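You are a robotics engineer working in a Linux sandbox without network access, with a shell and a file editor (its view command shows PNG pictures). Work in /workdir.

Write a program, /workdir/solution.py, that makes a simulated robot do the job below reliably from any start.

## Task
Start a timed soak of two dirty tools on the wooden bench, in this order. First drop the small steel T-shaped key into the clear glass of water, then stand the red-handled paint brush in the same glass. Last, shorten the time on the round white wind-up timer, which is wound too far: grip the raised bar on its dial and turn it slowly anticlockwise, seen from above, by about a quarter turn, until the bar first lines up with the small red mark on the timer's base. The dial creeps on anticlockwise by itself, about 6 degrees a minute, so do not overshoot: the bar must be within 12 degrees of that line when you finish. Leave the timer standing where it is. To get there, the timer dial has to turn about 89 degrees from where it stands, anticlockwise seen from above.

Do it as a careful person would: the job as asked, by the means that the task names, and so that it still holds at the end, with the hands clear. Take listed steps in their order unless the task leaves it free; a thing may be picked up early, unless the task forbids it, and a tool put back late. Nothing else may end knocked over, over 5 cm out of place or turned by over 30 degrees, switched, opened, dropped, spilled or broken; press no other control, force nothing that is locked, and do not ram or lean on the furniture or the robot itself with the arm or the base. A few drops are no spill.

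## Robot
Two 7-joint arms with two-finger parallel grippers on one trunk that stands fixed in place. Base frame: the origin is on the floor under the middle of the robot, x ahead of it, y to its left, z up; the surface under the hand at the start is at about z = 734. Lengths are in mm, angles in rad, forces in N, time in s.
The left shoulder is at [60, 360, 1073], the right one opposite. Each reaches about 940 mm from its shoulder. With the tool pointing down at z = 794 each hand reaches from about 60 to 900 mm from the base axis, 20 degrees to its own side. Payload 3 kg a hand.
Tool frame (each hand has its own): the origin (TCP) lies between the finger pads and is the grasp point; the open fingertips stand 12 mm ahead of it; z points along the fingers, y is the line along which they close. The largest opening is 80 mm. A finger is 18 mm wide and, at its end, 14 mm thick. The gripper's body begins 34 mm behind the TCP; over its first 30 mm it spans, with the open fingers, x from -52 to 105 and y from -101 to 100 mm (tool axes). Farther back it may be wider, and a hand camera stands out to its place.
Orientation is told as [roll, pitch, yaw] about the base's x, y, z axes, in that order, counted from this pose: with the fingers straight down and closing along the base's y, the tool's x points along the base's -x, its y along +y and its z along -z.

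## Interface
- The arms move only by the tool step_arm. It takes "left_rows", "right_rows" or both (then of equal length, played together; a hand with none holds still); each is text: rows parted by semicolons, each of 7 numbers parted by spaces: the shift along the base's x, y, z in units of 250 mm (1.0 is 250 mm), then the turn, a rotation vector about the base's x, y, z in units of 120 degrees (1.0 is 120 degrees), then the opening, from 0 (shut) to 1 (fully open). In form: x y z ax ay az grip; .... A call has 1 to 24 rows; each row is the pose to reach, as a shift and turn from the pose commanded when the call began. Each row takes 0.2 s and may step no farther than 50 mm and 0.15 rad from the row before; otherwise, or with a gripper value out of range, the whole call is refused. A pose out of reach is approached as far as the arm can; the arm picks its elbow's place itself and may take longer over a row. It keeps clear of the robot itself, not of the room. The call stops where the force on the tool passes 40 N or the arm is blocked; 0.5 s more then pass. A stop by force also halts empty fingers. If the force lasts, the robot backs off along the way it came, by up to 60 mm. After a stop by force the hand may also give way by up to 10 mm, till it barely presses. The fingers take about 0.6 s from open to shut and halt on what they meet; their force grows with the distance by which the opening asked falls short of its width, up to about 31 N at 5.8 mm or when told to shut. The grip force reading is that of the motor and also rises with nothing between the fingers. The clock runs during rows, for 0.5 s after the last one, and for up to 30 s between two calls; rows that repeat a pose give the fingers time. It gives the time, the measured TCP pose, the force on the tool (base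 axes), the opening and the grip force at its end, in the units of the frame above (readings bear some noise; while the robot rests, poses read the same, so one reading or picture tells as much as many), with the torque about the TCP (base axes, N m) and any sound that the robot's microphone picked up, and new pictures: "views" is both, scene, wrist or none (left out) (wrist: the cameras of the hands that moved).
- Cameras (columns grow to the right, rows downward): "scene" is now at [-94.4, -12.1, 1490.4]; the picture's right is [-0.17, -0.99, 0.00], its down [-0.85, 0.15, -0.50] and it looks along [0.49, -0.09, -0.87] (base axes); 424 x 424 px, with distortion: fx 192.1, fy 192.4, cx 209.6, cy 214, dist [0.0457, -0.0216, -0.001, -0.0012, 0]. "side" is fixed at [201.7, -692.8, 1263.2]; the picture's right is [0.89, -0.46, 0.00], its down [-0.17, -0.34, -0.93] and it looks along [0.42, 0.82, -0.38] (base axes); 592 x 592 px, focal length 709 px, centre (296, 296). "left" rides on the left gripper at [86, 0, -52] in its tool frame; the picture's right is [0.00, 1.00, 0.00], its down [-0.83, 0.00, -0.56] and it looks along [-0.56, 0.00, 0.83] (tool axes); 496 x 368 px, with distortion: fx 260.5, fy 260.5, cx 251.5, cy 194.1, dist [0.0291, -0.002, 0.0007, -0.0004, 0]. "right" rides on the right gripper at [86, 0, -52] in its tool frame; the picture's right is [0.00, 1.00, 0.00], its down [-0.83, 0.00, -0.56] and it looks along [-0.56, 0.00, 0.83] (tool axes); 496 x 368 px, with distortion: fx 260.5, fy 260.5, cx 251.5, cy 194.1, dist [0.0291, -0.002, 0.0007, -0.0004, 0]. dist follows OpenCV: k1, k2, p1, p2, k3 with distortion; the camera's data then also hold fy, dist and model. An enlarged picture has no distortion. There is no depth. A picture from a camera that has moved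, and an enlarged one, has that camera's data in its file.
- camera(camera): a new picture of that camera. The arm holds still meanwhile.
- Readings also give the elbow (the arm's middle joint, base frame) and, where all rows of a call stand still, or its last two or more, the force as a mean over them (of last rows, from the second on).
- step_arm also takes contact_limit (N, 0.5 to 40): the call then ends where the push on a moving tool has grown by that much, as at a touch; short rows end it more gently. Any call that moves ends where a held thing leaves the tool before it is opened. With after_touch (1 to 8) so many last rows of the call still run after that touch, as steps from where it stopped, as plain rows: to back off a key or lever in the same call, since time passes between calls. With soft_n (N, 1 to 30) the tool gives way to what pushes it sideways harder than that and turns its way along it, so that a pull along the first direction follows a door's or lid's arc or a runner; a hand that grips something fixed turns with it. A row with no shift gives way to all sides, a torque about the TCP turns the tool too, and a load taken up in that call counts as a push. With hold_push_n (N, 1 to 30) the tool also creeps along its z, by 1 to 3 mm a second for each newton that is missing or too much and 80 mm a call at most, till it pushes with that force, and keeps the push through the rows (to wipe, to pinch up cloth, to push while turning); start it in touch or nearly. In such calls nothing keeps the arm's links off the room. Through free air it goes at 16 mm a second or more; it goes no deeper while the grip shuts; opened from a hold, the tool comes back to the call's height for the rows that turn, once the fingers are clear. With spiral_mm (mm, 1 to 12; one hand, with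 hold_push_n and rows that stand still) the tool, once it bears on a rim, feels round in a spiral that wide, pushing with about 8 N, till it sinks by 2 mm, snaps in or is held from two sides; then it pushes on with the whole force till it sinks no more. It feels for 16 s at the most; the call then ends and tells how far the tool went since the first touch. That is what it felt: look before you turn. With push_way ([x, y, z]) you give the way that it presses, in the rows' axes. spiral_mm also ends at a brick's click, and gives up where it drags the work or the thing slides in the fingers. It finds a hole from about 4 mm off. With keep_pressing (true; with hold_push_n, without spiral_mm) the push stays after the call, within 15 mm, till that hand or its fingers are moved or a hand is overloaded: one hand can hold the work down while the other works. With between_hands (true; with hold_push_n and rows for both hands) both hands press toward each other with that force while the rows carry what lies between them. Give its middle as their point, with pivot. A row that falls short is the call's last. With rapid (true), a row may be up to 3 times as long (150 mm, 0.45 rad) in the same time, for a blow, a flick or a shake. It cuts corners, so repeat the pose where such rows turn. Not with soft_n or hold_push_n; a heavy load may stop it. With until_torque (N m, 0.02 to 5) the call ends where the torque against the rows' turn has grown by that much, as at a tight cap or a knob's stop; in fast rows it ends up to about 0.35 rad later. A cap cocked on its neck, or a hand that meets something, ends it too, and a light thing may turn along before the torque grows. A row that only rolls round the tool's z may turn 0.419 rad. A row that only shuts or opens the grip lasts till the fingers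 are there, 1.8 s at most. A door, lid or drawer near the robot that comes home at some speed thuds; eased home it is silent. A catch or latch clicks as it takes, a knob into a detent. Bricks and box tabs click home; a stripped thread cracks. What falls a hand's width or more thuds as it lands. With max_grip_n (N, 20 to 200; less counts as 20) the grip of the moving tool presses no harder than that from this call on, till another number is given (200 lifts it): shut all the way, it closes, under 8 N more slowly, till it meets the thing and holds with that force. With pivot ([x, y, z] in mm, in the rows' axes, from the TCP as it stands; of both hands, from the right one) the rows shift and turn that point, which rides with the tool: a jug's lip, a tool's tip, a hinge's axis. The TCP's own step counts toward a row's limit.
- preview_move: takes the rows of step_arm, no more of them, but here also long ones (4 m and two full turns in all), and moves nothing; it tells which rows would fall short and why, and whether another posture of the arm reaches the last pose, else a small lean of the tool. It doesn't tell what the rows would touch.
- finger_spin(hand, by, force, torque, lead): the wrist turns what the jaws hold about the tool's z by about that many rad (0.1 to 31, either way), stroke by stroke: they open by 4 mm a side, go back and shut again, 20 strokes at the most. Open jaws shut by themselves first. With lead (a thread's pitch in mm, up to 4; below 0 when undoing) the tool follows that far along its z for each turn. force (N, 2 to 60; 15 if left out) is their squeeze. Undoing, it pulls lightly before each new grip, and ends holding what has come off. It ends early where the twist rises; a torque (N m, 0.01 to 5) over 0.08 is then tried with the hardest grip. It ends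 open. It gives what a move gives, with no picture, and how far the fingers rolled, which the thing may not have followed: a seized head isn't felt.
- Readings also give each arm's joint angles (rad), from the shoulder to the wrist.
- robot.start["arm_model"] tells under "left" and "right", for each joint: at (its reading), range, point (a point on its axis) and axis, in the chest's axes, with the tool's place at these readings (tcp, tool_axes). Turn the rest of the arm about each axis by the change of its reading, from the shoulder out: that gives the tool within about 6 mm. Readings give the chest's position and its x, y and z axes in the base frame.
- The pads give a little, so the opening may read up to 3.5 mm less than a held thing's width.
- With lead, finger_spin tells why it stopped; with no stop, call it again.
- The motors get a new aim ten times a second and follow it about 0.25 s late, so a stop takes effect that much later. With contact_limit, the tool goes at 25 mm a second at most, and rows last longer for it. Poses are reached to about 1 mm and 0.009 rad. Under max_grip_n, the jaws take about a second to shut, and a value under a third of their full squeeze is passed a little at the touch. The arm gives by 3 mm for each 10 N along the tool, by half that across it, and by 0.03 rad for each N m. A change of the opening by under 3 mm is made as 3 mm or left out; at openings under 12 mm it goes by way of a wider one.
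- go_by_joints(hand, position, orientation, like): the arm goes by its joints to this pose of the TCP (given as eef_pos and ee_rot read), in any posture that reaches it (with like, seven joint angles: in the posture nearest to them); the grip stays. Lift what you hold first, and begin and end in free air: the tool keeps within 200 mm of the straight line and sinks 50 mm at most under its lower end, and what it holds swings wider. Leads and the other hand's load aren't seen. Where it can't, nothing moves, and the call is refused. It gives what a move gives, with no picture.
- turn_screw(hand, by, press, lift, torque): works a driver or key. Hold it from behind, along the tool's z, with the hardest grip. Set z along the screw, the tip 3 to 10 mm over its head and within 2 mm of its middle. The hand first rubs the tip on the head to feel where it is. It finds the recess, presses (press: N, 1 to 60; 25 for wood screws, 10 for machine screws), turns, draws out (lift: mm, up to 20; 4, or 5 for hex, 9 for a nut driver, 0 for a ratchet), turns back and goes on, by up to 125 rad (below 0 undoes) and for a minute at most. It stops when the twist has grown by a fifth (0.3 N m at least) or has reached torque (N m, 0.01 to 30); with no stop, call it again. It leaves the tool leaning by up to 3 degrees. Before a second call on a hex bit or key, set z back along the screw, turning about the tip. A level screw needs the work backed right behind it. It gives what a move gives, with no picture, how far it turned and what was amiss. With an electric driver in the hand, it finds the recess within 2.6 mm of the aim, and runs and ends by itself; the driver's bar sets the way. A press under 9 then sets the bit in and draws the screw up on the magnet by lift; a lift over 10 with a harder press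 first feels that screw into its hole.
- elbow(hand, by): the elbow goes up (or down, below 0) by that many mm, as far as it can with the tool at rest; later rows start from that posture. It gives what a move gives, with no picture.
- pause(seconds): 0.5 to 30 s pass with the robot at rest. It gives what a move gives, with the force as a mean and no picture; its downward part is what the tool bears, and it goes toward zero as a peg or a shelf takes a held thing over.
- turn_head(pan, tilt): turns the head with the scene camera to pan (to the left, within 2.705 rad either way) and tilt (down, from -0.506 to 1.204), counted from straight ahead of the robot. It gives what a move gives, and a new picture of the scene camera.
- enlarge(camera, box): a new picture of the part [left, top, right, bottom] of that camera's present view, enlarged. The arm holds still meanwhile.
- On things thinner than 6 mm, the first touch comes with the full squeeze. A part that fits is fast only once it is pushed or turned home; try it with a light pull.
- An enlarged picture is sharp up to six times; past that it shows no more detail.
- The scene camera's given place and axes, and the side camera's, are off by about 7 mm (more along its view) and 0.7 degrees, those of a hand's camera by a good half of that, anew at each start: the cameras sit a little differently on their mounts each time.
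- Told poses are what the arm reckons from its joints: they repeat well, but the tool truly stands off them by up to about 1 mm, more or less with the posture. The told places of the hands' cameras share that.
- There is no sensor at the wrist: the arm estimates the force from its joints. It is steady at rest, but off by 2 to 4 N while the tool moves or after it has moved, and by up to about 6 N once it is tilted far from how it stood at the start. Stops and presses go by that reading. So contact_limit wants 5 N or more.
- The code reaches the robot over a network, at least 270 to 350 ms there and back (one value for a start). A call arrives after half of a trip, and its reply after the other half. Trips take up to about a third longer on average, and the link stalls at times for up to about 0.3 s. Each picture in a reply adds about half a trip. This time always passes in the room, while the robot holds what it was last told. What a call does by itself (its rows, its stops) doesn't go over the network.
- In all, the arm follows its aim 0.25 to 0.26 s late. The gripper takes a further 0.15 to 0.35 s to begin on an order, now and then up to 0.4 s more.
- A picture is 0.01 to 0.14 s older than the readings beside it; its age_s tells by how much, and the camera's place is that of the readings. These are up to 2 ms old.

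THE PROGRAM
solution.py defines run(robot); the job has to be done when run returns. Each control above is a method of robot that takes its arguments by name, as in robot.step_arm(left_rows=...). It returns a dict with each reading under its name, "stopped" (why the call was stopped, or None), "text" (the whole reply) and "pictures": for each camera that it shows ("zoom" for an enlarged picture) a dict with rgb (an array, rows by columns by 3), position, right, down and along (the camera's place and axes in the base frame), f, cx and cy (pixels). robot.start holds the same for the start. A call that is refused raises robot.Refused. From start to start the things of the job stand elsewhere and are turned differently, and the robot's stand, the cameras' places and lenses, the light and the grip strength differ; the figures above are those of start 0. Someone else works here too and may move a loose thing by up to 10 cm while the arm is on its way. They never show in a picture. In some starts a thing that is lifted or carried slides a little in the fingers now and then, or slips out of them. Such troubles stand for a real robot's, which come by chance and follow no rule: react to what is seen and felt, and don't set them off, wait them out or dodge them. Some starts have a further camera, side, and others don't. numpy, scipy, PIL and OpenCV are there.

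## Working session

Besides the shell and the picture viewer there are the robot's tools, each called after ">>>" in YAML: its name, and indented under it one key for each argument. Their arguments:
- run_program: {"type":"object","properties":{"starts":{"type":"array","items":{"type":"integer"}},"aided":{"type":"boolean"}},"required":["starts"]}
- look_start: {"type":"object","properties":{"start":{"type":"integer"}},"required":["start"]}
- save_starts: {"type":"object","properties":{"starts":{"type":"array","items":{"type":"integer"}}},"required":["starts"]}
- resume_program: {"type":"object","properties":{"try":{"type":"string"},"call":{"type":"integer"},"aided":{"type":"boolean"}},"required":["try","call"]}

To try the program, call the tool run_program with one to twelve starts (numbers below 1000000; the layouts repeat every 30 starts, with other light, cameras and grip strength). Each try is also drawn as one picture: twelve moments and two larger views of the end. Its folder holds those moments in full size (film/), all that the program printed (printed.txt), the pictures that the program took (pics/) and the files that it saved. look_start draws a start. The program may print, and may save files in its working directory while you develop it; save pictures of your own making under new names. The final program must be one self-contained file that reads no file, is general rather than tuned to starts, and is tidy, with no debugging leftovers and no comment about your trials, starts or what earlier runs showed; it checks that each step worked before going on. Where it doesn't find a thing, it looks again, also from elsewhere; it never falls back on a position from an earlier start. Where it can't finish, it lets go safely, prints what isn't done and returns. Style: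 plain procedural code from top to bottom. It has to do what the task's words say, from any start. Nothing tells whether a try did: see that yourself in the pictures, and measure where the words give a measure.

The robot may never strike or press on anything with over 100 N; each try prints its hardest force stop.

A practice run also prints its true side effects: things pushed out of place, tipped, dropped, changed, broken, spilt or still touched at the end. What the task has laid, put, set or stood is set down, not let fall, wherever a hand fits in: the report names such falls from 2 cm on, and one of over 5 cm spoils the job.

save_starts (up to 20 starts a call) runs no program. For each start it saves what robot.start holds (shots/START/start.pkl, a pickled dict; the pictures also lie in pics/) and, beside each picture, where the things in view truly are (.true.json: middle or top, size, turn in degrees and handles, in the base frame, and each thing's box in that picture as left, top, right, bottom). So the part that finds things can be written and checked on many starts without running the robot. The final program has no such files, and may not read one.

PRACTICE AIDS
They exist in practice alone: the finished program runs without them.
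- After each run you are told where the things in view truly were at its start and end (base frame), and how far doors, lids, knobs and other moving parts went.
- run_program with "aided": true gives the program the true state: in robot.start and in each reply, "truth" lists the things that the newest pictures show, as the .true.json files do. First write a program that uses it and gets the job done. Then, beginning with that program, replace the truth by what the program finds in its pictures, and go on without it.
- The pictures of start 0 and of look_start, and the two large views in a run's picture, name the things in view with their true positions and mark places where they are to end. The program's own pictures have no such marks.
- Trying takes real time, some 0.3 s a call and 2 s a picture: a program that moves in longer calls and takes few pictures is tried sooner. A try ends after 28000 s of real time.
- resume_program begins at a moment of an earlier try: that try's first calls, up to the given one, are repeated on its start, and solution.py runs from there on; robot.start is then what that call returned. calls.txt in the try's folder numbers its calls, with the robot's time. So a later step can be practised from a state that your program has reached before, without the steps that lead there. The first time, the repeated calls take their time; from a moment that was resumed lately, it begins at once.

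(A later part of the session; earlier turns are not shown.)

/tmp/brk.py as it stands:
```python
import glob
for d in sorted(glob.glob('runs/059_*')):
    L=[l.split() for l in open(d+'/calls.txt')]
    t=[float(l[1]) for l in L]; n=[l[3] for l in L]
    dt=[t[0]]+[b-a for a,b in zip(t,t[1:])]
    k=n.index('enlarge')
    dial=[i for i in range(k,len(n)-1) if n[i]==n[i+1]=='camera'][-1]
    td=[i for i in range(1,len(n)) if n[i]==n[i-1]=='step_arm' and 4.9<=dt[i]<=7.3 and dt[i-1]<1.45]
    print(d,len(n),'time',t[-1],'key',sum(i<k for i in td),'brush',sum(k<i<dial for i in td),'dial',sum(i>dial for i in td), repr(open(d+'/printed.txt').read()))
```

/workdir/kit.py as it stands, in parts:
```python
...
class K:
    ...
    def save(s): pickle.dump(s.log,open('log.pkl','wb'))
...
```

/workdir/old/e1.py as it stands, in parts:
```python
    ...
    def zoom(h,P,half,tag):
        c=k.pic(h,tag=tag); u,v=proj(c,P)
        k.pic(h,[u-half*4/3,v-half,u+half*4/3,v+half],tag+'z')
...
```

View /workdir/view/ends059.png

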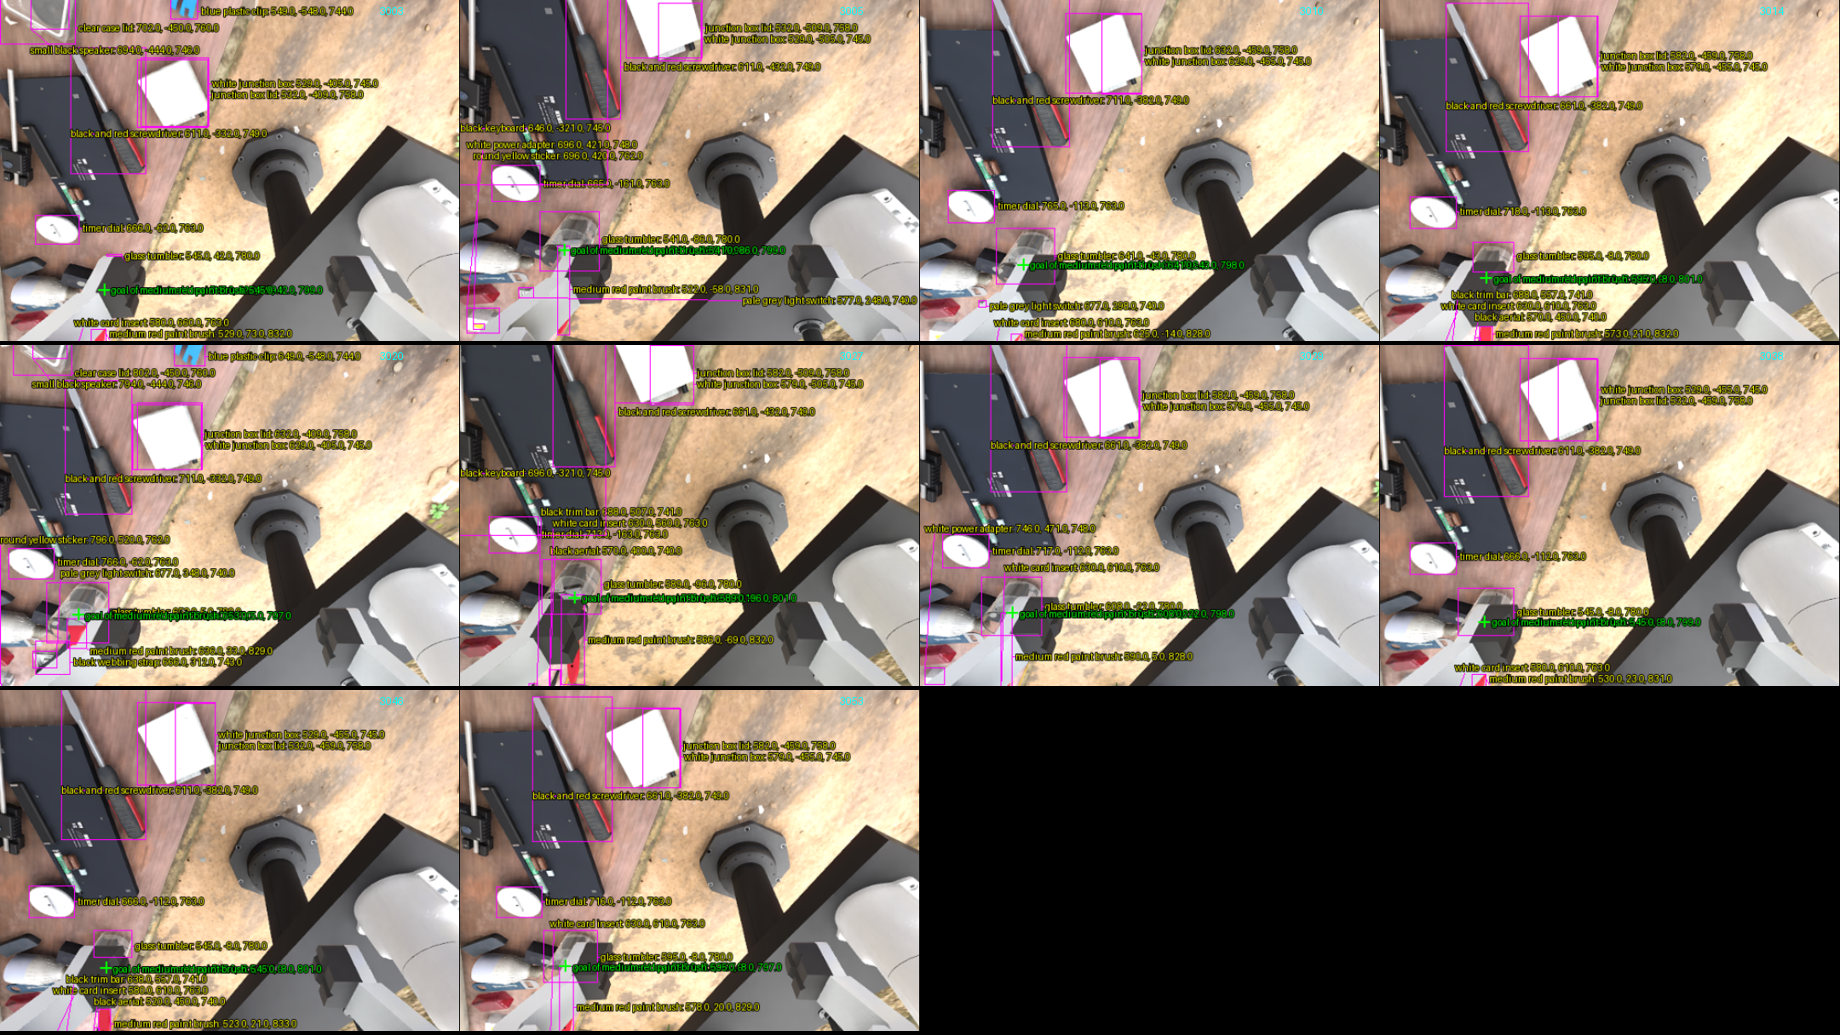

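>>> run_program:
  starts: [4020,4021,4022,4024,4026,4027,4029,4031,4032,4033]

```text
start 4020: the program ran to its end; ended at 249 s after 115 calls; force stops 0; side effects: none; picture: runs/060_start4020/film.png
truly, at the start (base frame, mm): small steel t key middle [636.0, -59.0, 738.0], turned 86.0 degrees; glass tumbler middle [545.0, -58.0, 780.0], turned -90.0 degrees; medium red paint brush middle [591.0, 66.0, 741.0], turned 31.0 degrees; timer dial middle [667.0, -163.0, 763.0], turned to 268.8 degrees (shut 0.0, open 330.0); brown capacitor middle [640.0, -265.0, 757.0], turned -64.0 degrees; brown capacitor middle [649.0, -260.0, 757.0], turned -63.0 degrees; keyboard power slider middle [626.0, -245.0, 751.0], slid to 0.0 (shut 0.0, open 5.0); big led bulb middle [670.0, 65.0, 766.0], turned -76.0 degrees; green aaa battery middle [661.0, -250.0, 747.0], turned -63.0 degrees; grey aaa battery middle [641.0, -211.0, 747.0], turned -63.0 degrees; keyboard battery spring middle [630.0, -189.0, 746.0], slid to 2.6 (shut 0.0, open 6.0); round wind-up timer middle [667.0, -163.0, 747.0], turned -63.0 degrees; black keyboard middle [646.0, -321.0, 745.0], turned -63.0 degrees; blue bottle opener middle [696.0, 207.0, 736.0], turned -150.0 degrees; black webbing strap middle [566.0, 212.0, 743.0], its own corners [[564.0, 84.0, 735.0], [556.0, 244.0, 747.0], [537.0, 268.0, 741.0], [534.0, 91.0, 735.0]], 88% lying open; black lens carriage middle [748.0, -275.0, 748.0], turned -90.0 degrees
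truly, at the end (base frame, mm): small steel t key middle [544.0, -59.0, 748.0], turned 67.0 degrees; glass tumbler middle [545.0, -58.0, 780.0], turned -90.0 degrees; medium red paint brush middle [528.0, -30.0, 829.0], turned -58.0 degrees; timer dial middle [667.0, -161.0, 763.0], turned to 182.4 degrees (shut 0.0, open 330.0); junction box lid middle [532.0, -509.0, 758.0], turned -134.0 degrees; black aerial middle [520.0, 400.0, 740.0], turned -90.0 degrees; white junction box middle [529.0, -505.0, 745.0], turned -134.0 degrees; black and red screwdriver middle [611.0, -432.0, 749.0], turned -53.0 degrees; white card insert middle [580.0, 560.0, 763.0], turned -167.0 degrees; black trim bar middle [638.0, 507.0, 741.0], turned -159.0 degrees; blue plastic clip middle [549.0, -648.0, 744.0], turned -90.0 degrees; round yellow sticker middle [696.0, 420.0, 762.0], its own corners [[685.0, 431.0, 762.0], [685.0, 409.0, 762.0], [711.0, 409.0, 762.0], [711.0, 431.0, 762.0]], 100% lying open; black keyboard middle [646.0, -321.0, 745.0], turned -63.0 degrees; pale grey light switch middle [577.0, 248.0, 740.0], turned -73.0 degrees; white power adapter middle [696.0, 421.0, 748.0], turned -90.0 degrees; clear case lid middle [702.0, -550.0, 760.0], turned to -0.0 degrees (shut 0.0, open 150.0)
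truly, parts that move: timer dial turns from 0 (shut) to 330 (open) degrees: 268.8 at the start, 182.4 to 268.8 on the way, 182.4 at the end; keyboard power slider slides from 0 (shut) to 5 (open) mm: 0 at the start, 0 to 0 on the way, 0 at the end; keyboard battery spring slides from 0 (shut) to 6 (open) mm: 2.6 at the start, 2.6 to 2.6 on the way, 2.6 at the end; clear case lid turns from 0 (shut) to 150 (open) degrees: -0 at the start, -0 to -0 on the way, -0 at the end; perfume bottle sprayer slides from 0 (shut) to 2 (open) mm: -0 at the start, -0 to -0 on the way, -0 at the end; carriage guide rod slides from 0 (shut) to 26 (open) mm: 0 at the start, 0 to 0 on the way, 0 at the end

start 4021: the program ran to its end; ended at 263 s after 116 calls; force stops 0; side effects: none; picture: runs/060_start4021/film.png
truly, at the start (base frame, mm): small steel t key middle [602.0, -79.0, 738.0], turned -5.0 degrees; glass tumbler middle [595.0, -8.0, 780.0], turned -90.0 degrees; medium red paint brush middle [641.0, 116.0, 741.0], turned 31.0 degrees; timer dial middle [717.0, -113.0, 763.0], turned to 268.8 degrees (shut 0.0, open 330.0); black and red screwdriver middle [661.0, -382.0, 749.0], turned -53.0 degrees; junction box lid middle [582.0, -459.0, 758.0], turned -134.0 degrees; black keyboard middle [696.0, -271.0, 745.0], turned -63.0 degrees; brown capacitor middle [690.0, -215.0, 757.0], turned -64.0 degrees; white junction box middle [579.0, -455.0, 745.0], turned -134.0 degrees; brown capacitor middle [699.0, -211.0, 757.0], turned -63.0 degrees; keyboard power slider middle [676.0, -195.0, 751.0], slid to 0.0 (shut 0.0, open 5.0); green aaa battery middle [711.0, -200.0, 747.0], turned -63.0 degrees; carriage guide rod middle [791.0, -295.0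, 752.0], slid to 0.0 (shut 0.0, open 26.0); grey aaa battery middle [691.0, -161.0, 747.0], turned -63.0 degrees; clear case lid middle [752.0, -500.0, 760.0], turned to -0.0 degrees (shut 0.0, open 150.0); small black speaker middle [744.0, -494.0, 746.0], turned 174.0 degrees
truly, at the end (base frame, mm): small steel t key middle [594.0, -7.0, 750.0], turned -48.0 degrees; glass tumbler middle [595.0, -8.0, 780.0], turned -90.0 degrees; medium red paint brush middle [572.0, 20.0, 832.0], turned -50.0 degrees; timer dial middle [716.0, -112.0, 763.0], turned to 182.4 degrees (shut 0.0, open 330.0); junction box lid middle [582.0, -459.0, 758.0], turned -134.0 degrees; black aerial middle [570.0, 450.0, 740.0], turned -90.0 degrees; white junction box middle [579.0, -455.0, 745.0], turned -134.0 degrees; black and red screwdriver middle [661.0, -382.0, 749.0], turned -53.0 degrees; blue plastic clip middle [599.0, -598.0, 744.0], turned -90.0 degrees; white card insert middle [630.0, 610.0, 763.0], turned -167.0 degrees; pale grey light switch middle [627.0, 298.0, 740.0], turned -73.0 degrees; black webbing strap middle [617.0, 262.0, 743.0], its own corners [[614.0, 134.0, 735.0], [606.0, 295.0, 747.0], [587.0, 318.0, 741.0], [584.0, 141.0, 735.0]], 88% lying open; black trim bar middle [688.0, 557.0, 741.0], turned -159.0 degrees; round yellow sticker middle [746.0, 470.0, 762.0], its own corners [[735.0, 481.0, 762.0], [735.0, 459.0, 762.0], [761.0, 459.0, 762.0], [761.0, 481.0, 762.0]], 100% lying open; clear case lid middle [752.0, -500.0, 760.0], turned to -0.0 degrees (shut 0.0, open 150.0); small black speaker middle [744.0, -494.0, 746.0], turned 174.0 degrees
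truly, parts that move: timer dial turns from 0 (shut) to 330 (open) degrees: 268.8 at the start, 182.4 to 268.8 on the way, 182.4 at the end; keyboard power slider slides from 0 (shut) to 5 (open) mm: 0 at the start, 0 to 0 on the way, 0 at the end; carriage guide rod slides from 0 (shut) to 26 (open) mm: 0 at the start, 0 to 0 on the way, 0 at the end; clear case lid turns from 0 (shut) to 150 (open) degrees: -0 at the start, -0 to -0 on the way, -0 at the end; keyboard battery spring slides from 0 (shut) to 6 (open) mm: 2.6 at the start, 2.6 to 2.6 on the way, 2.6 at the end

start 4022: the program ran to its end; ended at 246 s after 115 calls; force stops 0; side effects: none; picture: runs/060_start4022/film.png
truly, at the start (base frame, mm): small steel t key middle [766.0, -27.0, 738.0], turned -154.0 degrees; glass tumbler middle [645.0, -8.0, 780.0], turned -90.0 degrees; medium red paint brush middle [691.0, 116.0, 741.0], turned 31.0 degrees; timer dial middle [767.0, -113.0, 763.0], turned to 268.8 degrees (shut 0.0, open 330.0); keyboard power slider middle [726.0, -195.0, 751.0], slid to 0.0 (shut 0.0, open 5.0); brown capacitor middle [740.0, -215.0, 757.0], turned -64.0 degrees; brown capacitor middle [749.0, -211.0, 757.0], turned -63.0 degrees; black and red screwdriver middle [711.0, -382.0, 749.0], turned -53.0 degrees; grey aaa battery middle [741.0, -161.0, 747.0], turned -63.0 degrees; green aaa battery middle [761.0, -200.0, 747.0], turned -63.0 degrees; black keyboard middle [746.0, -271.0, 745.0], turned -63.0 degrees; round wind-up timer middle [767.0, -113.0, 747.0], turned -63.0 degrees; junction box lid middle [632.0, -459.0, 758.0], turned -134.0 degrees; black webbing strap middle [667.0, 261.0, 743.0], its own corners [[664.0, 134.0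, 735.0], [656.0, 294.0, 747.0], [637.0, 318.0, 741.0], [634.0, 141.0, 735.0]], 88% lying open; white junction box middle [629.0, -455.0, 745.0], turned -134.0 degrees; pale grey light switch middle [677.0, 298.0, 740.0], turned -73.0 degrees
truly, at the end (base frame, mm): small steel t key middle [646.0, -6.0, 750.0], turned -167.0 degrees; glass tumbler middle [645.0, -8.0, 780.0], turned -90.0 degrees; medium red paint brush middle [626.0, 19.0, 828.0], turned -54.0 degrees; timer dial middle [767.0, -113.0, 763.0], turned to 184.4 degrees (shut 0.0, open 330.0); junction box lid middle [632.0, -459.0, 758.0], turned -134.0 degrees; black aerial middle [620.0, 450.0, 740.0], turned -90.0 degrees; white junction box middle [629.0, -455.0, 745.0], turned -134.0 degrees; black and red screwdriver middle [711.0, -382.0, 749.0], turned -53.0 degrees; blue plastic clip middle [649.0, -598.0, 744.0], turned -90.0 degrees; white card insert middle [680.0, 610.0, 763.0], turned -167.0 degrees; pale grey light switch middle [677.0, 298.0, 740.0], turned -73.0 degrees; black trim bar middle [738.0, 557.0, 741.0], turned -159.0 degrees; black webbing strap middle [667.0, 261.0, 743.0], its own corners [[664.0, 134.0, 735.0], [656.0, 294.0, 747.0], [637.0, 318.0, 741.0], [634.0, 141.0, 735.0]], 88% lying open; round yellow sticker middle [796.0, 470.0, 762.0], its own corners [[785.0, 481.0, 762.0], [785.0, 459.0, 762.0], [811.0, 459.0, 762.0], [811.0, 481.0, 762.0]], 100% lying open; clear case lid middle [802.0, -500.0, 760.0], turned to -0.0 degrees (shut 0.0, open 150.0); small black speaker middle [794.0, -494.0, 746.0], turned 174.0 degrees
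truly, parts that move: timer dial turns from 0 (shut) to 330 (open) degrees: 268.8 at the start, 184.4 to 268.8 on the way, 184.4 at the end; keyboard power slider slides from 0 (shut) to 5 (open) mm: 0 at the start, 0 to 0 on the way, 0 at the end; clear case lid turns from 0 (shut) to 150 (open) degrees: -0 at the start, -0 to -0 on the way, -0 at the end; keyboard battery spring slides from 0 (shut) to 6 (open) mm: 2.6 at the start, 2.6 to 2.6 on the way, 2.6 at the end; carriage guide rod slides from 0 (shut) to 26 (open) mm: 0 at the start, 0 to 0 on the way, 0 at the end

start 4024: the program ran to its end; ended at 212 s after 96 calls; force stops 0; side effects: none; picture: runs/060_start4024/film.png
truly, at the start (base frame, mm): small steel t key middle [586.0, -30.0, 738.0], turned 5.0 degrees; glass tumbler middle [595.0, 42.0, 780.0], turned -90.0 degrees; medium red paint brush middle [641.0, 166.0, 741.0], turned 31.0 degrees; timer dial middle [717.0, -63.0, 763.0], turned to 268.8 degrees (shut 0.0, open 330.0); black and red screwdriver middle [661.0, -332.0, 749.0], turned -53.0 degrees; black webbing strap middle [617.0, 311.0, 743.0], its own corners [[614.0, 184.0, 735.0], [606.0, 344.0, 747.0], [587.0, 368.0, 741.0], [584.0, 191.0, 735.0]], 88% lying open; brown capacitor middle [690.0, -165.0, 757.0], turned -64.0 degrees; black keyboard middle [696.0, -221.0, 745.0], turned -63.0 degrees; pale grey light switch middle [627.0, 348.0, 740.0], turned -73.0 degrees; brown capacitor middle [699.0, -161.0, 757.0], turned -63.0 degrees; keyboard power slider middle [676.0, -145.0, 751.0], slid to 0.0 (shut 0.0, open 5.0); junction box lid middle [582.0, -409.0, 758.0], turned -134.0 degrees; green aaa battery middle [711.0, -150.0, 747.0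], turned -63.0 degrees; carriage guide rod middle [791.0, -245.0, 752.0], slid to 0.0 (shut 0.0, open 26.0); white junction box middle [579.0, -405.0, 745.0], turned -134.0 degrees; grey aaa battery middle [691.0, -111.0, 747.0], turned -63.0 degrees
truly, at the end (base frame, mm): small steel t key middle [594.0, 41.0, 750.0], turned 44.0 degrees; glass tumbler middle [595.0, 42.0, 780.0], turned -90.0 degrees; medium red paint brush middle [576.0, 69.0, 828.0], turned -54.0 degrees; timer dial middle [715.0, -62.0, 763.0], turned to 183.2 degrees (shut 0.0, open 330.0); junction box lid middle [582.0, -409.0, 758.0], turned -134.0 degrees; white junction box middle [579.0, -405.0, 745.0], turned -134.0 degrees; black aerial middle [570.0, 500.0, 740.0], turned -90.0 degrees; blue plastic clip middle [599.0, -548.0, 744.0], turned -90.0 degrees; pale grey light switch middle [627.0, 348.0, 740.0], turned -73.0 degrees; black webbing strap middle [617.0, 312.0, 743.0], its own corners [[614.0, 184.0, 735.0], [606.0, 345.0, 747.0], [587.0, 368.0, 741.0], [584.0, 191.0, 735.0]], 88% lying open; black and red screwdriver middle [661.0, -332.0, 749.0], turned -53.0 degrees; clear case lid middle [752.0, -450.0, 760.0], turned to -0.0 degrees (shut 0.0, open 150.0); white card insert middle [630.0, 660.0, 763.0], turned -167.0 degrees; round yellow sticker middle [746.0, 520.0, 762.0], its own corners [[735.0, 531.0, 762.0], [735.0, 509.0, 762.0], [761.0, 509.0, 762.0], [761.0, 531.0, 762.0]], 100% lying open; small black speaker middle [744.0, -444.0, 746.0], turned 174.0 degrees; black trim bar middle [688.0, 607.0, 741.0], turned -159.0 degrees
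truly, parts that move: timer dial turns from 0 (shut) to 330 (open) degrees: 268.8 at the start, 183.2 to 268.8 on the way, 183.2 at the end; keyboard power slider slides from 0 (shut) to 5 (open) mm: 0 at the start, 0 to 0 on the way, 0 at the end; carriage guide rod slides from 0 (shut) to 26 (open) mm: 0 at the start, 0 to 0 on the way, 0 at the end; clear case lid turns from 0 (shut) to 150 (open) degrees: -0 at the start, -0 to -0 on the way, -0 at the end; keyboard battery spring slides from 0 (shut) to 6 (open) mm: 2.6 at the start, 2.6 to 2.6 on the way, 2.6 at the end

start 4026: the program ran to its end; ended at 220 s after 96 calls; force stops 0; side effects: none; picture: runs/060_start4026/film.png
truly, at the start (base frame, mm): small steel t key middle [695.0, 35.0, 738.0], turned -6.0 degrees; glass tumbler middle [595.0, 42.0, 780.0], turned -90.0 degrees; medium red paint brush middle [641.0, 166.0, 741.0], turned 31.0 degrees; timer dial middle [717.0, -63.0, 763.0], turned to 268.8 degrees (shut 0.0, open 330.0); brown capacitor middle [690.0, -165.0, 757.0], turned -64.0 degrees; black webbing strap middle [617.0, 311.0, 743.0], its own corners [[614.0, 184.0, 735.0], [606.0, 344.0, 747.0], [587.0, 368.0, 741.0], [584.0, 191.0, 735.0]], 88% lying open; brown capacitor middle [699.0, -161.0, 757.0], turned -63.0 degrees; keyboard power slider middle [676.0, -145.0, 751.0], slid to 0.0 (shut 0.0, open 5.0); pale grey light switch middle [627.0, 348.0, 740.0], turned -73.0 degrees; black and red screwdriver middle [661.0, -332.0, 749.0], turned -53.0 degrees; black keyboard middle [696.0, -221.0, 745.0], turned -63.0 degrees; green aaa battery middle [711.0, -150.0, 747.0], turned -63.0 degrees; grey aaa battery middle [691.0, -111.0, 747.0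], turned -63.0 degrees; round wind-up timer middle [717.0, -63.0, 747.0], turned -63.0 degrees; black aerial middle [570.0, 500.0, 740.0], turned -90.0 degrees; carriage guide rod middle [791.0, -245.0, 752.0], slid to 0.0 (shut 0.0, open 26.0)
truly, at the end (base frame, mm): small steel t key middle [594.0, 43.0, 750.0], turned -54.0 degrees; glass tumbler middle [595.0, 42.0, 780.0], turned -90.0 degrees; medium red paint brush middle [574.0, 71.0, 832.0], turned -54.0 degrees; timer dial middle [715.0, -63.0, 763.0], turned to 183.4 degrees (shut 0.0, open 330.0); junction box lid middle [582.0, -409.0, 758.0], turned -134.0 degrees; white junction box middle [579.0, -405.0, 745.0], turned -134.0 degrees; black aerial middle [570.0, 500.0, 740.0], turned -90.0 degrees; blue plastic clip middle [599.0, -548.0, 744.0], turned -90.0 degrees; pale grey light switch middle [627.0, 348.0, 740.0], turned -73.0 degrees; black webbing strap middle [617.0, 312.0, 743.0], its own corners [[614.0, 184.0, 735.0], [606.0, 345.0, 747.0], [587.0, 368.0, 741.0], [584.0, 191.0, 735.0]], 88% lying open; black and red screwdriver middle [661.0, -332.0, 749.0], turned -53.0 degrees; clear case lid middle [752.0, -450.0, 760.0], turned to -0.0 degrees (shut 0.0, open 150.0); round yellow sticker middle [746.0, 520.0, 762.0], its own corners [[735.0, 531.0, 762.0], [735.0, 509.0, 762.0], [761.0, 509.0, 762.0], [761.0, 531.0, 762.0]], 100% lying open; white card insert middle [630.0, 660.0, 763.0], turned -167.0 degrees; small black speaker middle [744.0, -444.0, 746.0], turned 174.0 degrees; black trim bar middle [688.0, 607.0, 741.0], turned -159.0 degrees
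truly, parts that move: timer dial turns from 0 (shut) to 330 (open) degrees: 268.8 at the start, 183.4 to 268.8 on the way, 183.4 at the end; keyboard power slider slides from 0 (shut) to 5 (open) mm: 0 at the start, 0 to 0 on the way, 0 at the end; carriage guide rod slides from 0 (shut) to 26 (open) mm: 0 at the start, 0 to 0 on the way, 0 at the end; clear case lid turns from 0 (shut) to 150 (open) degrees: -0 at the start, -0 to -0 on the way, -0 at the end; keyboard battery spring slides from 0 (shut) to 6 (open) mm: 2.6 at the start, 2.6 to 2.6 on the way, 2.6 at the end

start 4027: the program ran to its end; ended at 218 s after 97 calls; force stops 0; side effects: none; picture: runs/060_start4027/film.png
truly, at the start (base frame, mm): small steel t key middle [499.0, -199.0, 738.0], turned -94.0 degrees; glass tumbler middle [545.0, -8.0, 780.0], turned -90.0 degrees; medium red paint brush middle [591.0, 117.0, 741.0], turned 31.0 degrees; timer dial middle [667.0, -113.0, 763.0], turned to 268.8 degrees (shut 0.0, open 330.0); black power adapter middle [601.0, 61.0, 749.0], turned 176.0 degrees; black webbing strap middle [566.0, 262.0, 743.0], its own corners [[564.0, 135.0, 735.0], [556.0, 295.0, 747.0], [537.0, 318.0, 741.0], [534.0, 142.0, 735.0]], 88% lying open; black and red screwdriver middle [611.0, -382.0, 749.0], turned -53.0 degrees; brown capacitor middle [640.0, -215.0, 757.0], turned -64.0 degrees; big led bulb middle [670.0, 115.0, 766.0], turned -76.0 degrees; brown capacitor middle [649.0, -210.0, 757.0], turned -63.0 degrees; black keyboard middle [646.0, -271.0, 745.0], turned -63.0 degrees; keyboard power slider middle [626.0, -195.0, 751.0], slid to 0.0 (shut 0.0, open 5.0); green aaa battery middle [661.0, -200.0, 747.0], turned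 -63.0 degrees; pale grey light switch middle [577.0, 298.0, 740.0], turned -73.0 degrees; grey aaa battery middle [641.0, -161.0, 747.0], turned -63.0 degrees; carriage guide rod middle [741.0, -295.0, 752.0], slid to 0.0 (shut 0.0, open 26.0)
truly, at the end (base frame, mm): small steel t key middle [544.0, -7.0, 750.0], turned -91.0 degrees; glass tumbler middle [545.0, -8.0, 780.0], turned -90.0 degrees; medium red paint brush middle [531.0, 26.0, 835.0], turned -61.0 degrees; timer dial middle [668.0, -112.0, 763.0], turned to 186.2 degrees (shut 0.0, open 330.0); junction box lid middle [532.0, -459.0, 758.0], turned -134.0 degrees; black aerial middle [520.0, 450.0, 740.0], turned -90.0 degrees; white junction box middle [529.0, -455.0, 745.0], turned -134.0 degrees; black and red screwdriver middle [611.0, -382.0, 749.0], turned -53.0 degrees; blue plastic clip middle [549.0, -598.0, 744.0], turned -90.0 degrees; white card insert middle [580.0, 610.0, 763.0], turned -167.0 degrees; pale grey light switch middle [577.0, 298.0, 740.0], turned -73.0 degrees; black webbing strap middle [566.0, 262.0, 743.0], its own corners [[561.0, 135.0, 735.0], [556.0, 294.0, 747.0], [537.0, 318.0, 740.0], [531.0, 143.0, 735.0]], 88% lying open; black trim bar middle [638.0, 557.0, 741.0], turned -159.0 degrees; round yellow sticker middle [696.0, 470.0, 762.0], its own corners [[685.0, 481.0, 762.0], [685.0, 459.0, 762.0], [711.0, 459.0, 762.0], [711.0, 481.0, 762.0]], 100% lying open; clear case lid middle [702.0, -500.0, 760.0], turned to -0.0 degrees (shut 0.0, open 150.0); small black speaker middle [694.0, -494.0, 746.0], turned 174.0 degrees
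truly, parts that move: timer dial turns from 0 (shut) to 330 (open) degrees: 268.8 at the start, 186.2 to 268.8 on the way, 186.2 at the end; keyboard power slider slides from 0 (shut) to 5 (open) mm: 0 at the start, 0 to 0 on the way, 0 at the end; carriage guide rod slides from 0 (shut) to 26 (open) mm: 0 at the start, 0 to 0 on the way, 0 at the end; clear case lid turns from 0 (shut) to 150 (open) degrees: -0 at the start, -0 to -0 on the way, -0 at the end; keyboard battery spring slides from 0 (shut) to 6 (open) mm: 2.6 at the start, 2.6 to 2.6 on the way, 2.6 at the end

start 4029: the program ran to its end; ended at 233 s after 109 calls; force stops 0; side effects: none; picture: runs/060_start4029/film.png
truly, at the start (base frame, mm): small steel t key middle [727.0, 39.0, 738.0], turned 62.0 degrees; glass tumbler middle [619.0, 26.0, 780.0], turned -88.0 degrees; medium red paint brush middle [691.0, 166.0, 741.0], turned 31.0 degrees; timer dial middle [767.0, -63.0, 763.0], turned to 268.8 degrees (shut 0.0, open 330.0); black webbing strap middle [667.0, 311.0, 743.0], its own corners [[664.0, 184.0, 735.0], [656.0, 344.0, 747.0], [637.0, 368.0, 741.0], [634.0, 191.0, 735.0]], 88% lying open; pale grey light switch middle [677.0, 348.0, 740.0], turned -73.0 degrees; black power adapter middle [701.0, 111.0, 749.0], turned 176.0 degrees; big led bulb middle [770.0, 165.0, 766.0], turned -76.0 degrees; blue bottle opener middle [796.0, 307.0, 736.0], turned -150.0 degrees; red perfume bottle middle [821.0, 379.0, 749.0], turned 35.0 degrees; black aerial middle [620.0, 500.0, 740.0], turned -90.0 degrees; grey battery cover middle [840.0, 133.0, 741.0], turned -133.0 degrees; keyboard power slider middle [726.0, -145.0, 751.0], slid to 0.0 (shut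 0.0, open 5.0); brown capacitor middle [740.0, -165.0, 757.0], turned -64.0 degrees; brown capacitor middle [749.0, -161.0, 757.0], turned -63.0 degrees; grey aaa battery middle [741.0, -111.0, 747.0], turned -63.0 degrees
truly, at the end (base frame, mm): small steel t key middle [619.0, 24.0, 750.0], turned 67.0 degrees; glass tumbler middle [619.0, 26.0, 780.0], turned -88.0 degrees; medium red paint brush middle [601.0, 53.0, 829.0], turned -56.0 degrees; timer dial middle [763.0, -65.0, 763.0], turned to 181.7 degrees (shut 0.0, open 330.0); junction box lid middle [632.0, -409.0, 758.0], turned -134.0 degrees; white junction box middle [629.0, -405.0, 745.0], turned -134.0 degrees; black aerial middle [620.0, 500.0, 740.0], turned -90.0 degrees; blue plastic clip middle [649.0, -548.0, 744.0], turned -90.0 degrees; pale grey light switch middle [677.0, 348.0, 740.0], turned -73.0 degrees; black webbing strap middle [667.0, 311.0, 743.0], its own corners [[664.0, 184.0, 735.0], [656.0, 344.0, 747.0], [637.0, 368.0, 741.0], [634.0, 191.0, 735.0]], 88% lying open; black and red screwdriver middle [711.0, -332.0, 749.0], turned -53.0 degrees; clear case lid middle [802.0, -450.0, 760.0], turned to -0.0 degrees (shut 0.0, open 150.0); white card insert middle [680.0, 660.0, 763.0], turned -167.0 degrees; round yellow sticker middle [796.0, 520.0, 762.0], its own corners [[785.0, 531.0, 762.0], [785.0, 509.0, 762.0], [811.0, 509.0, 762.0], [811.0, 531.0, 762.0]], 100% lying open; small black speaker middle [794.0, -444.0, 746.0], turned 174.0 degrees; black trim bar middle [738.0, 607.0, 741.0], turned -159.0 degrees
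truly, parts that move: timer dial turns from 0 (shut) to 330 (open) degrees: 268.8 at the start, 181.7 to 268.8 on the way, 181.7 at the end; keyboard power slider slides from 0 (shut) to 5 (open) mm: 0 at the start, 0 to 0 on the way, 0 at the end; clear case lid turns from 0 (shut) to 150 (open) degrees: -0 at the start, -0 to -0 on the way, -0 at the end; keyboard battery spring slides from 0 (shut) to 6 (open) mm: 2.6 at the start, 2.6 to 2.6 on the way, 2.6 at the end; carriage guide rod slides from 0 (shut) to 26 (open) mm: 0 at the start, 0 to 0 on the way, 0 at the end

start 4031: the program ran to its end; ended at 242 s after 115 calls; force stops 0; side effects: none; picture: runs/060_start4031/film.png
truly, at the start (base frame, mm): small steel t key middle [704.0, 23.0, 738.0], turned 173.0 degrees; glass tumbler middle [572.0, 26.0, 780.0], turned -178.0 degrees; medium red paint brush middle [641.0, 166.0, 741.0], turned 31.0 degrees; timer dial middle [717.0, -63.0, 763.0], turned to 268.8 degrees (shut 0.0, open 330.0); black webbing strap middle [617.0, 311.0, 743.0], its own corners [[614.0, 184.0, 735.0], [606.0, 344.0, 747.0], [587.0, 368.0, 741.0], [584.0, 191.0, 735.0]], 88% lying open; black and red screwdriver middle [661.0, -332.0, 749.0], turned -53.0 degrees; pale grey light switch middle [627.0, 348.0, 740.0], turned -73.0 degrees; big led bulb middle [720.0, 165.0, 766.0], turned -76.0 degrees; brown capacitor middle [690.0, -165.0, 757.0], turned -64.0 degrees; blue bottle opener middle [746.0, 307.0, 736.0], turned -150.0 degrees; junction box lid middle [582.0, -409.0, 758.0], turned -134.0 degrees; brown capacitor middle [699.0, -161.0, 757.0], turned -63.0 degrees; keyboard power slider middle [676.0, -145.0, 751.0], slid to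 0.0 (shut 0.0, open 5.0); black keyboard middle [696.0, -221.0, 745.0], turned -63.0 degrees; black power adapter middle [651.0, 111.0, 749.0], turned 176.0 degrees; red perfume bottle middle [771.0, 379.0, 749.0], turned 35.0 degrees
truly, at the end (base frame, mm): small steel t key middle [573.0, 26.0, 750.0], turned -174.0 degrees; glass tumbler middle [572.0, 26.0, 780.0], turned -178.0 degrees; medium red paint brush middle [556.0, 55.0, 828.0], turned -62.0 degrees; timer dial middle [715.0, -62.0, 763.0], turned to 184.4 degrees (shut 0.0, open 330.0); junction box lid middle [582.0, -409.0, 758.0], turned -134.0 degrees; white junction box middle [579.0, -405.0, 745.0], turned -134.0 degrees; black aerial middle [570.0, 500.0, 740.0], turned -90.0 degrees; blue plastic clip middle [599.0, -548.0, 744.0], turned -90.0 degrees; pale grey light switch middle [627.0, 348.0, 740.0], turned -73.0 degrees; black webbing strap middle [617.0, 311.0, 743.0], its own corners [[614.0, 184.0, 735.0], [606.0, 344.0, 747.0], [587.0, 368.0, 741.0], [584.0, 191.0, 735.0]], 88% lying open; black and red screwdriver middle [661.0, -332.0, 749.0], turned -53.0 degrees; clear case lid middle [752.0, -450.0, 760.0], turned to -0.0 degrees (shut 0.0, open 150.0); round yellow sticker middle [746.0, 520.0, 762.0], its own corners [[735.0, 531.0, 762.0], [735.0, 509.0, 762.0], [761.0, 509.0, 762.0], [761.0, 531.0, 762.0]], 100% lying open; white card insert middle [630.0, 660.0, 763.0], turned -167.0 degrees; small black speaker middle [744.0, -444.0, 746.0], turned 174.0 degrees; black trim bar middle [688.0, 607.0, 741.0], turned -159.0 degrees
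truly, parts that move: timer dial turns from 0 (shut) to 330 (open) degrees: 268.8 at the start, 184.4 to 268.8 on the way, 184.4 at the end; keyboard power slider slides from 0 (shut) to 5 (open) mm: 0 at the start, 0 to 0 on the way, 0 at the end; clear case lid turns from 0 (shut) to 150 (open) degrees: -0 at the start, -0 to -0 on the way, -0 at the end; keyboard battery spring slides from 0 (shut) to 6 (open) mm: 2.6 at the start, 2.6 to 2.6 on the way, 2.6 at the end; carriage guide rod slides from 0 (shut) to 26 (open) mm: 0 at the start, 0 to 0 on the way, 0 at the end

start 4032: the program ran to its end; ended at 212 s after 98 calls; force stops 0; side effects: none; picture: runs/060_start4032/film.png
truly, at the start (base frame, mm): small steel t key middle [530.0, -87.0, 738.0], turned 0.0 degrees; glass tumbler middle [545.0, -8.0, 780.0], turned -90.0 degrees; medium red paint brush middle [591.0, 116.0, 741.0], turned 31.0 degrees; timer dial middle [667.0, -113.0, 763.0], turned to 268.8 degrees (shut 0.0, open 330.0); keyboard power slider middle [626.0, -195.0, 751.0], slid to 0.0 (shut 0.0, open 5.0); brown capacitor middle [640.0, -215.0, 757.0], turned -64.0 degrees; brown capacitor middle [649.0, -210.0, 757.0], turned -63.0 degrees; grey aaa battery middle [641.0, -161.0, 747.0], turned -63.0 degrees; black and red screwdriver middle [611.0, -382.0, 749.0], turned -53.0 degrees; green aaa battery middle [661.0, -200.0, 747.0], turned -63.0 degrees; black keyboard middle [646.0, -271.0, 745.0], turned -63.0 degrees; round wind-up timer middle [667.0, -113.0, 747.0], turned -63.0 degrees; carriage guide rod middle [741.0, -295.0, 752.0], slid to 0.0 (shut 0.0, open 26.0); black lens carriage middle [748.0, -225.0, 748.0], turned -90.0 degrees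; junction box lid middle [532.0, -459.0, 758.0], turned -134.0 degrees; white junction box middle [529.0, -455.0, 745.0], turned -134.0 degrees
truly, at the end (base frame, mm): small steel t key middle [545.0, -10.0, 750.0], turned 36.0 degrees; glass tumbler middle [545.0, -8.0, 780.0], turned -90.0 degrees; medium red paint brush middle [529.0, 20.0, 829.0], turned -60.0 degrees; timer dial middle [668.0, -111.0, 763.0], turned to 182.7 degrees (shut 0.0, open 330.0); junction box lid middle [532.0, -459.0, 758.0], turned -134.0 degrees; black aerial middle [520.0, 450.0, 740.0], turned -90.0 degrees; white junction box middle [529.0, -455.0, 745.0], turned -134.0 degrees; black and red screwdriver middle [611.0, -382.0, 749.0], turned -53.0 degrees; white card insert middle [580.0, 610.0, 763.0], turned -167.0 degrees; pale grey light switch middle [577.0, 298.0, 740.0], turned -73.0 degrees; black webbing strap middle [567.0, 262.0, 743.0], its own corners [[564.0, 134.0, 735.0], [556.0, 295.0, 747.0], [537.0, 318.0, 741.0], [534.0, 141.0, 735.0]], 88% lying open; black trim bar middle [638.0, 557.0, 741.0], turned -159.0 degrees; round yellow sticker middle [696.0, 470.0, 762.0], its own corners [[685.0, 481.0, 762.0], [685.0, 459.0, 762.0], [711.0, 459.0, 762.0], [711.0, 481.0, 762.0]], 100% lying open; clear case lid middle [702.0, -500.0, 760.0], turned to -0.0 degrees (shut 0.0, open 150.0); small black speaker middle [694.0, -494.0, 746.0], turned 174.0 degrees; white power adapter middle [696.0, 471.0, 748.0], turned -90.0 degrees
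truly, parts that move: timer dial turns from 0 (shut) to 330 (open) degrees: 268.8 at the start, 182.7 to 268.8 on the way, 182.7 at the end; keyboard power slider slides from 0 (shut) to 5 (open) mm: 0 at the start, 0 to 0 on the way, 0 at the end; carriage guide rod slides from 0 (shut) to 26 (open) mm: 0 at the start, 0 to 0 on the way, 0 at the end; clear case lid turns from 0 (shut) to 150 (open) degrees: -0 at the start, -0 to -0 on the way, -0 at the end; keyboard battery spring slides from 0 (shut) to 6 (open) mm: 2.6 at the start, 2.6 to 2.6 on the way, 2.6 at the end

start 4033: the program ran to its end; ended at 223 s after 99 calls; force stops 0; side effects: none; picture: runs/060_start4033/film.png
truly, at the start (base frame, mm): small steel t key middle [609.0, -79.0, 738.0], turned -12.0 degrees; glass tumbler middle [595.0, -8.0, 780.0], turned -90.0 degrees; medium red paint brush middle [641.0, 116.0, 741.0], turned 31.0 degrees; timer dial middle [717.0, -113.0, 763.0], turned to 268.8 degrees (shut 0.0, open 330.0); black webbing strap middle [617.0, 261.0, 743.0], its own corners [[614.0, 134.0, 735.0], [606.0, 294.0, 747.0], [587.0, 318.0, 741.0], [584.0, 141.0, 735.0]], 88% lying open; black power adapter middle [651.0, 61.0, 749.0], turned 176.0 degrees; big led bulb middle [720.0, 115.0, 766.0], turned -76.0 degrees; pale grey light switch middle [627.0, 298.0, 740.0], turned -73.0 degrees; keyboard power slider middle [676.0, -195.0, 751.0], slid to 0.0 (shut 0.0, open 5.0); brown capacitor middle [690.0, -215.0, 757.0], turned -64.0 degrees; brown capacitor middle [699.0, -211.0, 757.0], turned -63.0 degrees; black and red screwdriver middle [661.0, -382.0, 749.0], turned -53.0 degrees; grey aaa battery middle [691.0, -161.0, 747.0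], turned -63.0 degrees; blue bottle opener middle [746.0, 257.0, 736.0], turned -150.0 degrees; green aaa battery middle [711.0, -200.0, 747.0], turned -63.0 degrees; black keyboard middle [696.0, -271.0, 745.0], turned -63.0 degrees
truly, at the end (base frame, mm): small steel t key middle [594.0, -8.0, 750.0], turned -41.0 degrees; glass tumbler middle [595.0, -8.0, 780.0], turned -90.0 degrees; medium red paint brush middle [572.0, 19.0, 832.0], turned -46.0 degrees; timer dial middle [717.0, -112.0, 763.0], turned to 183.5 degrees (shut 0.0, open 330.0); junction box lid middle [582.0, -459.0, 758.0], turned -134.0 degrees; black aerial middle [570.0, 450.0, 740.0], turned -90.0 degrees; white junction box middle [579.0, -455.0, 745.0], turned -134.0 degrees; black and red screwdriver middle [661.0, -382.0, 749.0], turned -53.0 degrees; blue plastic clip middle [599.0, -598.0, 744.0], turned -90.0 degrees; white card insert middle [630.0, 610.0, 763.0], turned -167.0 degrees; pale grey light switch middle [627.0, 298.0, 740.0], turned -73.0 degrees; black trim bar middle [688.0, 557.0, 741.0], turned -159.0 degrees; black webbing strap middle [617.0, 261.0, 743.0], its own corners [[614.0, 134.0, 735.0], [606.0, 294.0, 747.0], [587.0, 318.0, 741.0], [584.0, 141.0, 735.0]], 88% lying open; round yellow sticker middle [746.0, 470.0, 762.0], its own corners [[735.0, 481.0, 762.0], [735.0, 459.0, 762.0], [761.0, 459.0, 762.0], [761.0, 481.0, 762.0]], 100% lying open; clear case lid middle [752.0, -500.0, 760.0], turned to -0.0 degrees (shut 0.0, open 150.0); small black speaker middle [744.0, -494.0, 746.0], turned 174.0 degrees
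truly, parts that move: timer dial turns from 0 (shut) to 330 (open) degrees: 268.8 at the start, 183.5 to 268.8 on the way, 183.5 at the end; keyboard power slider slides from 0 (shut) to 5 (open) mm: 0 at the start, 0 to 0 on the way, 0 at the end; clear case lid turns from 0 (shut) to 150 (open) degrees: -0 at the start, -0 to -0 on the way, -0 at the end; keyboard battery spring slides from 0 (shut) to 6 (open) mm: 2.6 at the start, 2.6 to 2.6 on the way, 2.6 at the end; carriage guide rod slides from 0 (shut) to 26 (open) mm: 0 at the start, 0 to 0 on the way, 0 at the end
```

```bash
cd /workdir && sed -i 's/059_/060_/' /tmp/brk.py && python3 /tmp/brk.py && ls runs/060_start4020/pics | grep png | tr '\n' ' ' && python3 - <<'E'
import glob
from PIL import Image, ImageDraw
ds=sorted(glob.glob('runs/060_*'))
W,H=300,225
M=Image.new('RGB',(6*W,5*H))
for i,d in enumerate(ds):
    z=sorted(glob.glob(d+'/pics/*zoom.png'))
    l=sorted(glob.glob(d+'/pics/*left.png'))
    for j,f in enumerate((z[0],l[-1],z[-1])):
        im=Image.open(f).convert('RGB').resize((W,H))
        ImageDraw.Draw(im).text((4,4),d[-4:]+' '+f.split('/')[-1],fill=(0,255,255))
        M.paste(im,(((i%2)*3+j)*W,(i//2)*H))
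M.save('view/ends060.png')
E
md5sum solution.py; cat grasps.py
```

```text
runs/060_start4020 115 time 248.8 key 2 brush 1 dial 1 ''
runs/060_start4021 116 time 262.8 key 2 brush 1 dial 0 ''
runs/060_start4022 115 time 245.8 key 2 brush 1 dial 1 ''
runs/060_start4024 96 time 211.9 key 1 brush 1 dial 1 ''
runs/060_start4026 96 time 219.3 key 1 brush 1 dial 1 ''
runs/060_start4027 97 time 218.2 key 1 brush 1 dial 1 ''
runs/060_start4029 109 time 232.5 key 1 brush 1 dial 1 ''
runs/060_start4031 115 time 241.4 key 2 brush 1 dial 1 ''
runs/060_start4032 98 time 212.2 key 1 brush 1 dial 1 ''
runs/060_start4033 99 time 222.7 key 1 brush 1 dial 1 ''
000_left.png 000_right.png 000_scene.png 000_side.png 004_left.png 006_left.png 009_left.png 011_left.png 014_left.png 016_left.png 020_right.png 023_right.png 025_right.png 028_right.png 030_right.png 033_right.png 039_right.png 052_right.png 055_right.png 057_right.png 060_right.png 074_right.png 077_right.png 082_zoom.png 086_right.png 097_right.png 104_left.png 107_left.png 108_zoom.png 112_left.png 113_zoom.png 118_right.png 119_left.png 124_zoom.png 141_zoom.png 31d44ac38f4d7a63ab40a06c41d834f0  solution.py
from lib import *
def show(d,keys=('t key','brush')):
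    L=loadlog(d); last={}
    for i,(n,kw,r) in enumerate(L):
        if isinstance(r,str): continue
        if n=='step_arm' and 'max_grip_n' in kw:
            h='left' if 'left_rows' in kw else 'right'
            p,A=pose({'reading':r},h)
            c=[(np.linalg.norm(np.array(t['centre'])-p),t['name']) for t in r['truth'] if any(k in t['name'] for k in keys+('dial',))]
            name=min(c)[1]
            if 'dial' in name: continue
            print(d[-8:],i,name[-5:],'tcp',p,'st',np.degrees(swing_twist(h,A)).round(),'touch:',L[i-2][2]['stopped'] is not None)
            for j in range(i-1,i+3):
                r=L[j][2]
                if L[j][0]!='step_arm': continue
                p,A=pose({'reading':r},h); T=[t for t in r['truth'] if t['name']==name]
                if T: print('    ',j,'z%.1f'%(p[2]-734),'w',r[h+'_gripper_width'],(r['stopped'] or '')[8:17],(np.array(T[0]['centre'])-p)@A,T[0]['centre'][2]-734,T[0]['yaw'],T[0]['tilt'])
if __name__=='__main__':
    for d in sys.argv[2:]: show(d,(sys.argv[1],))
```

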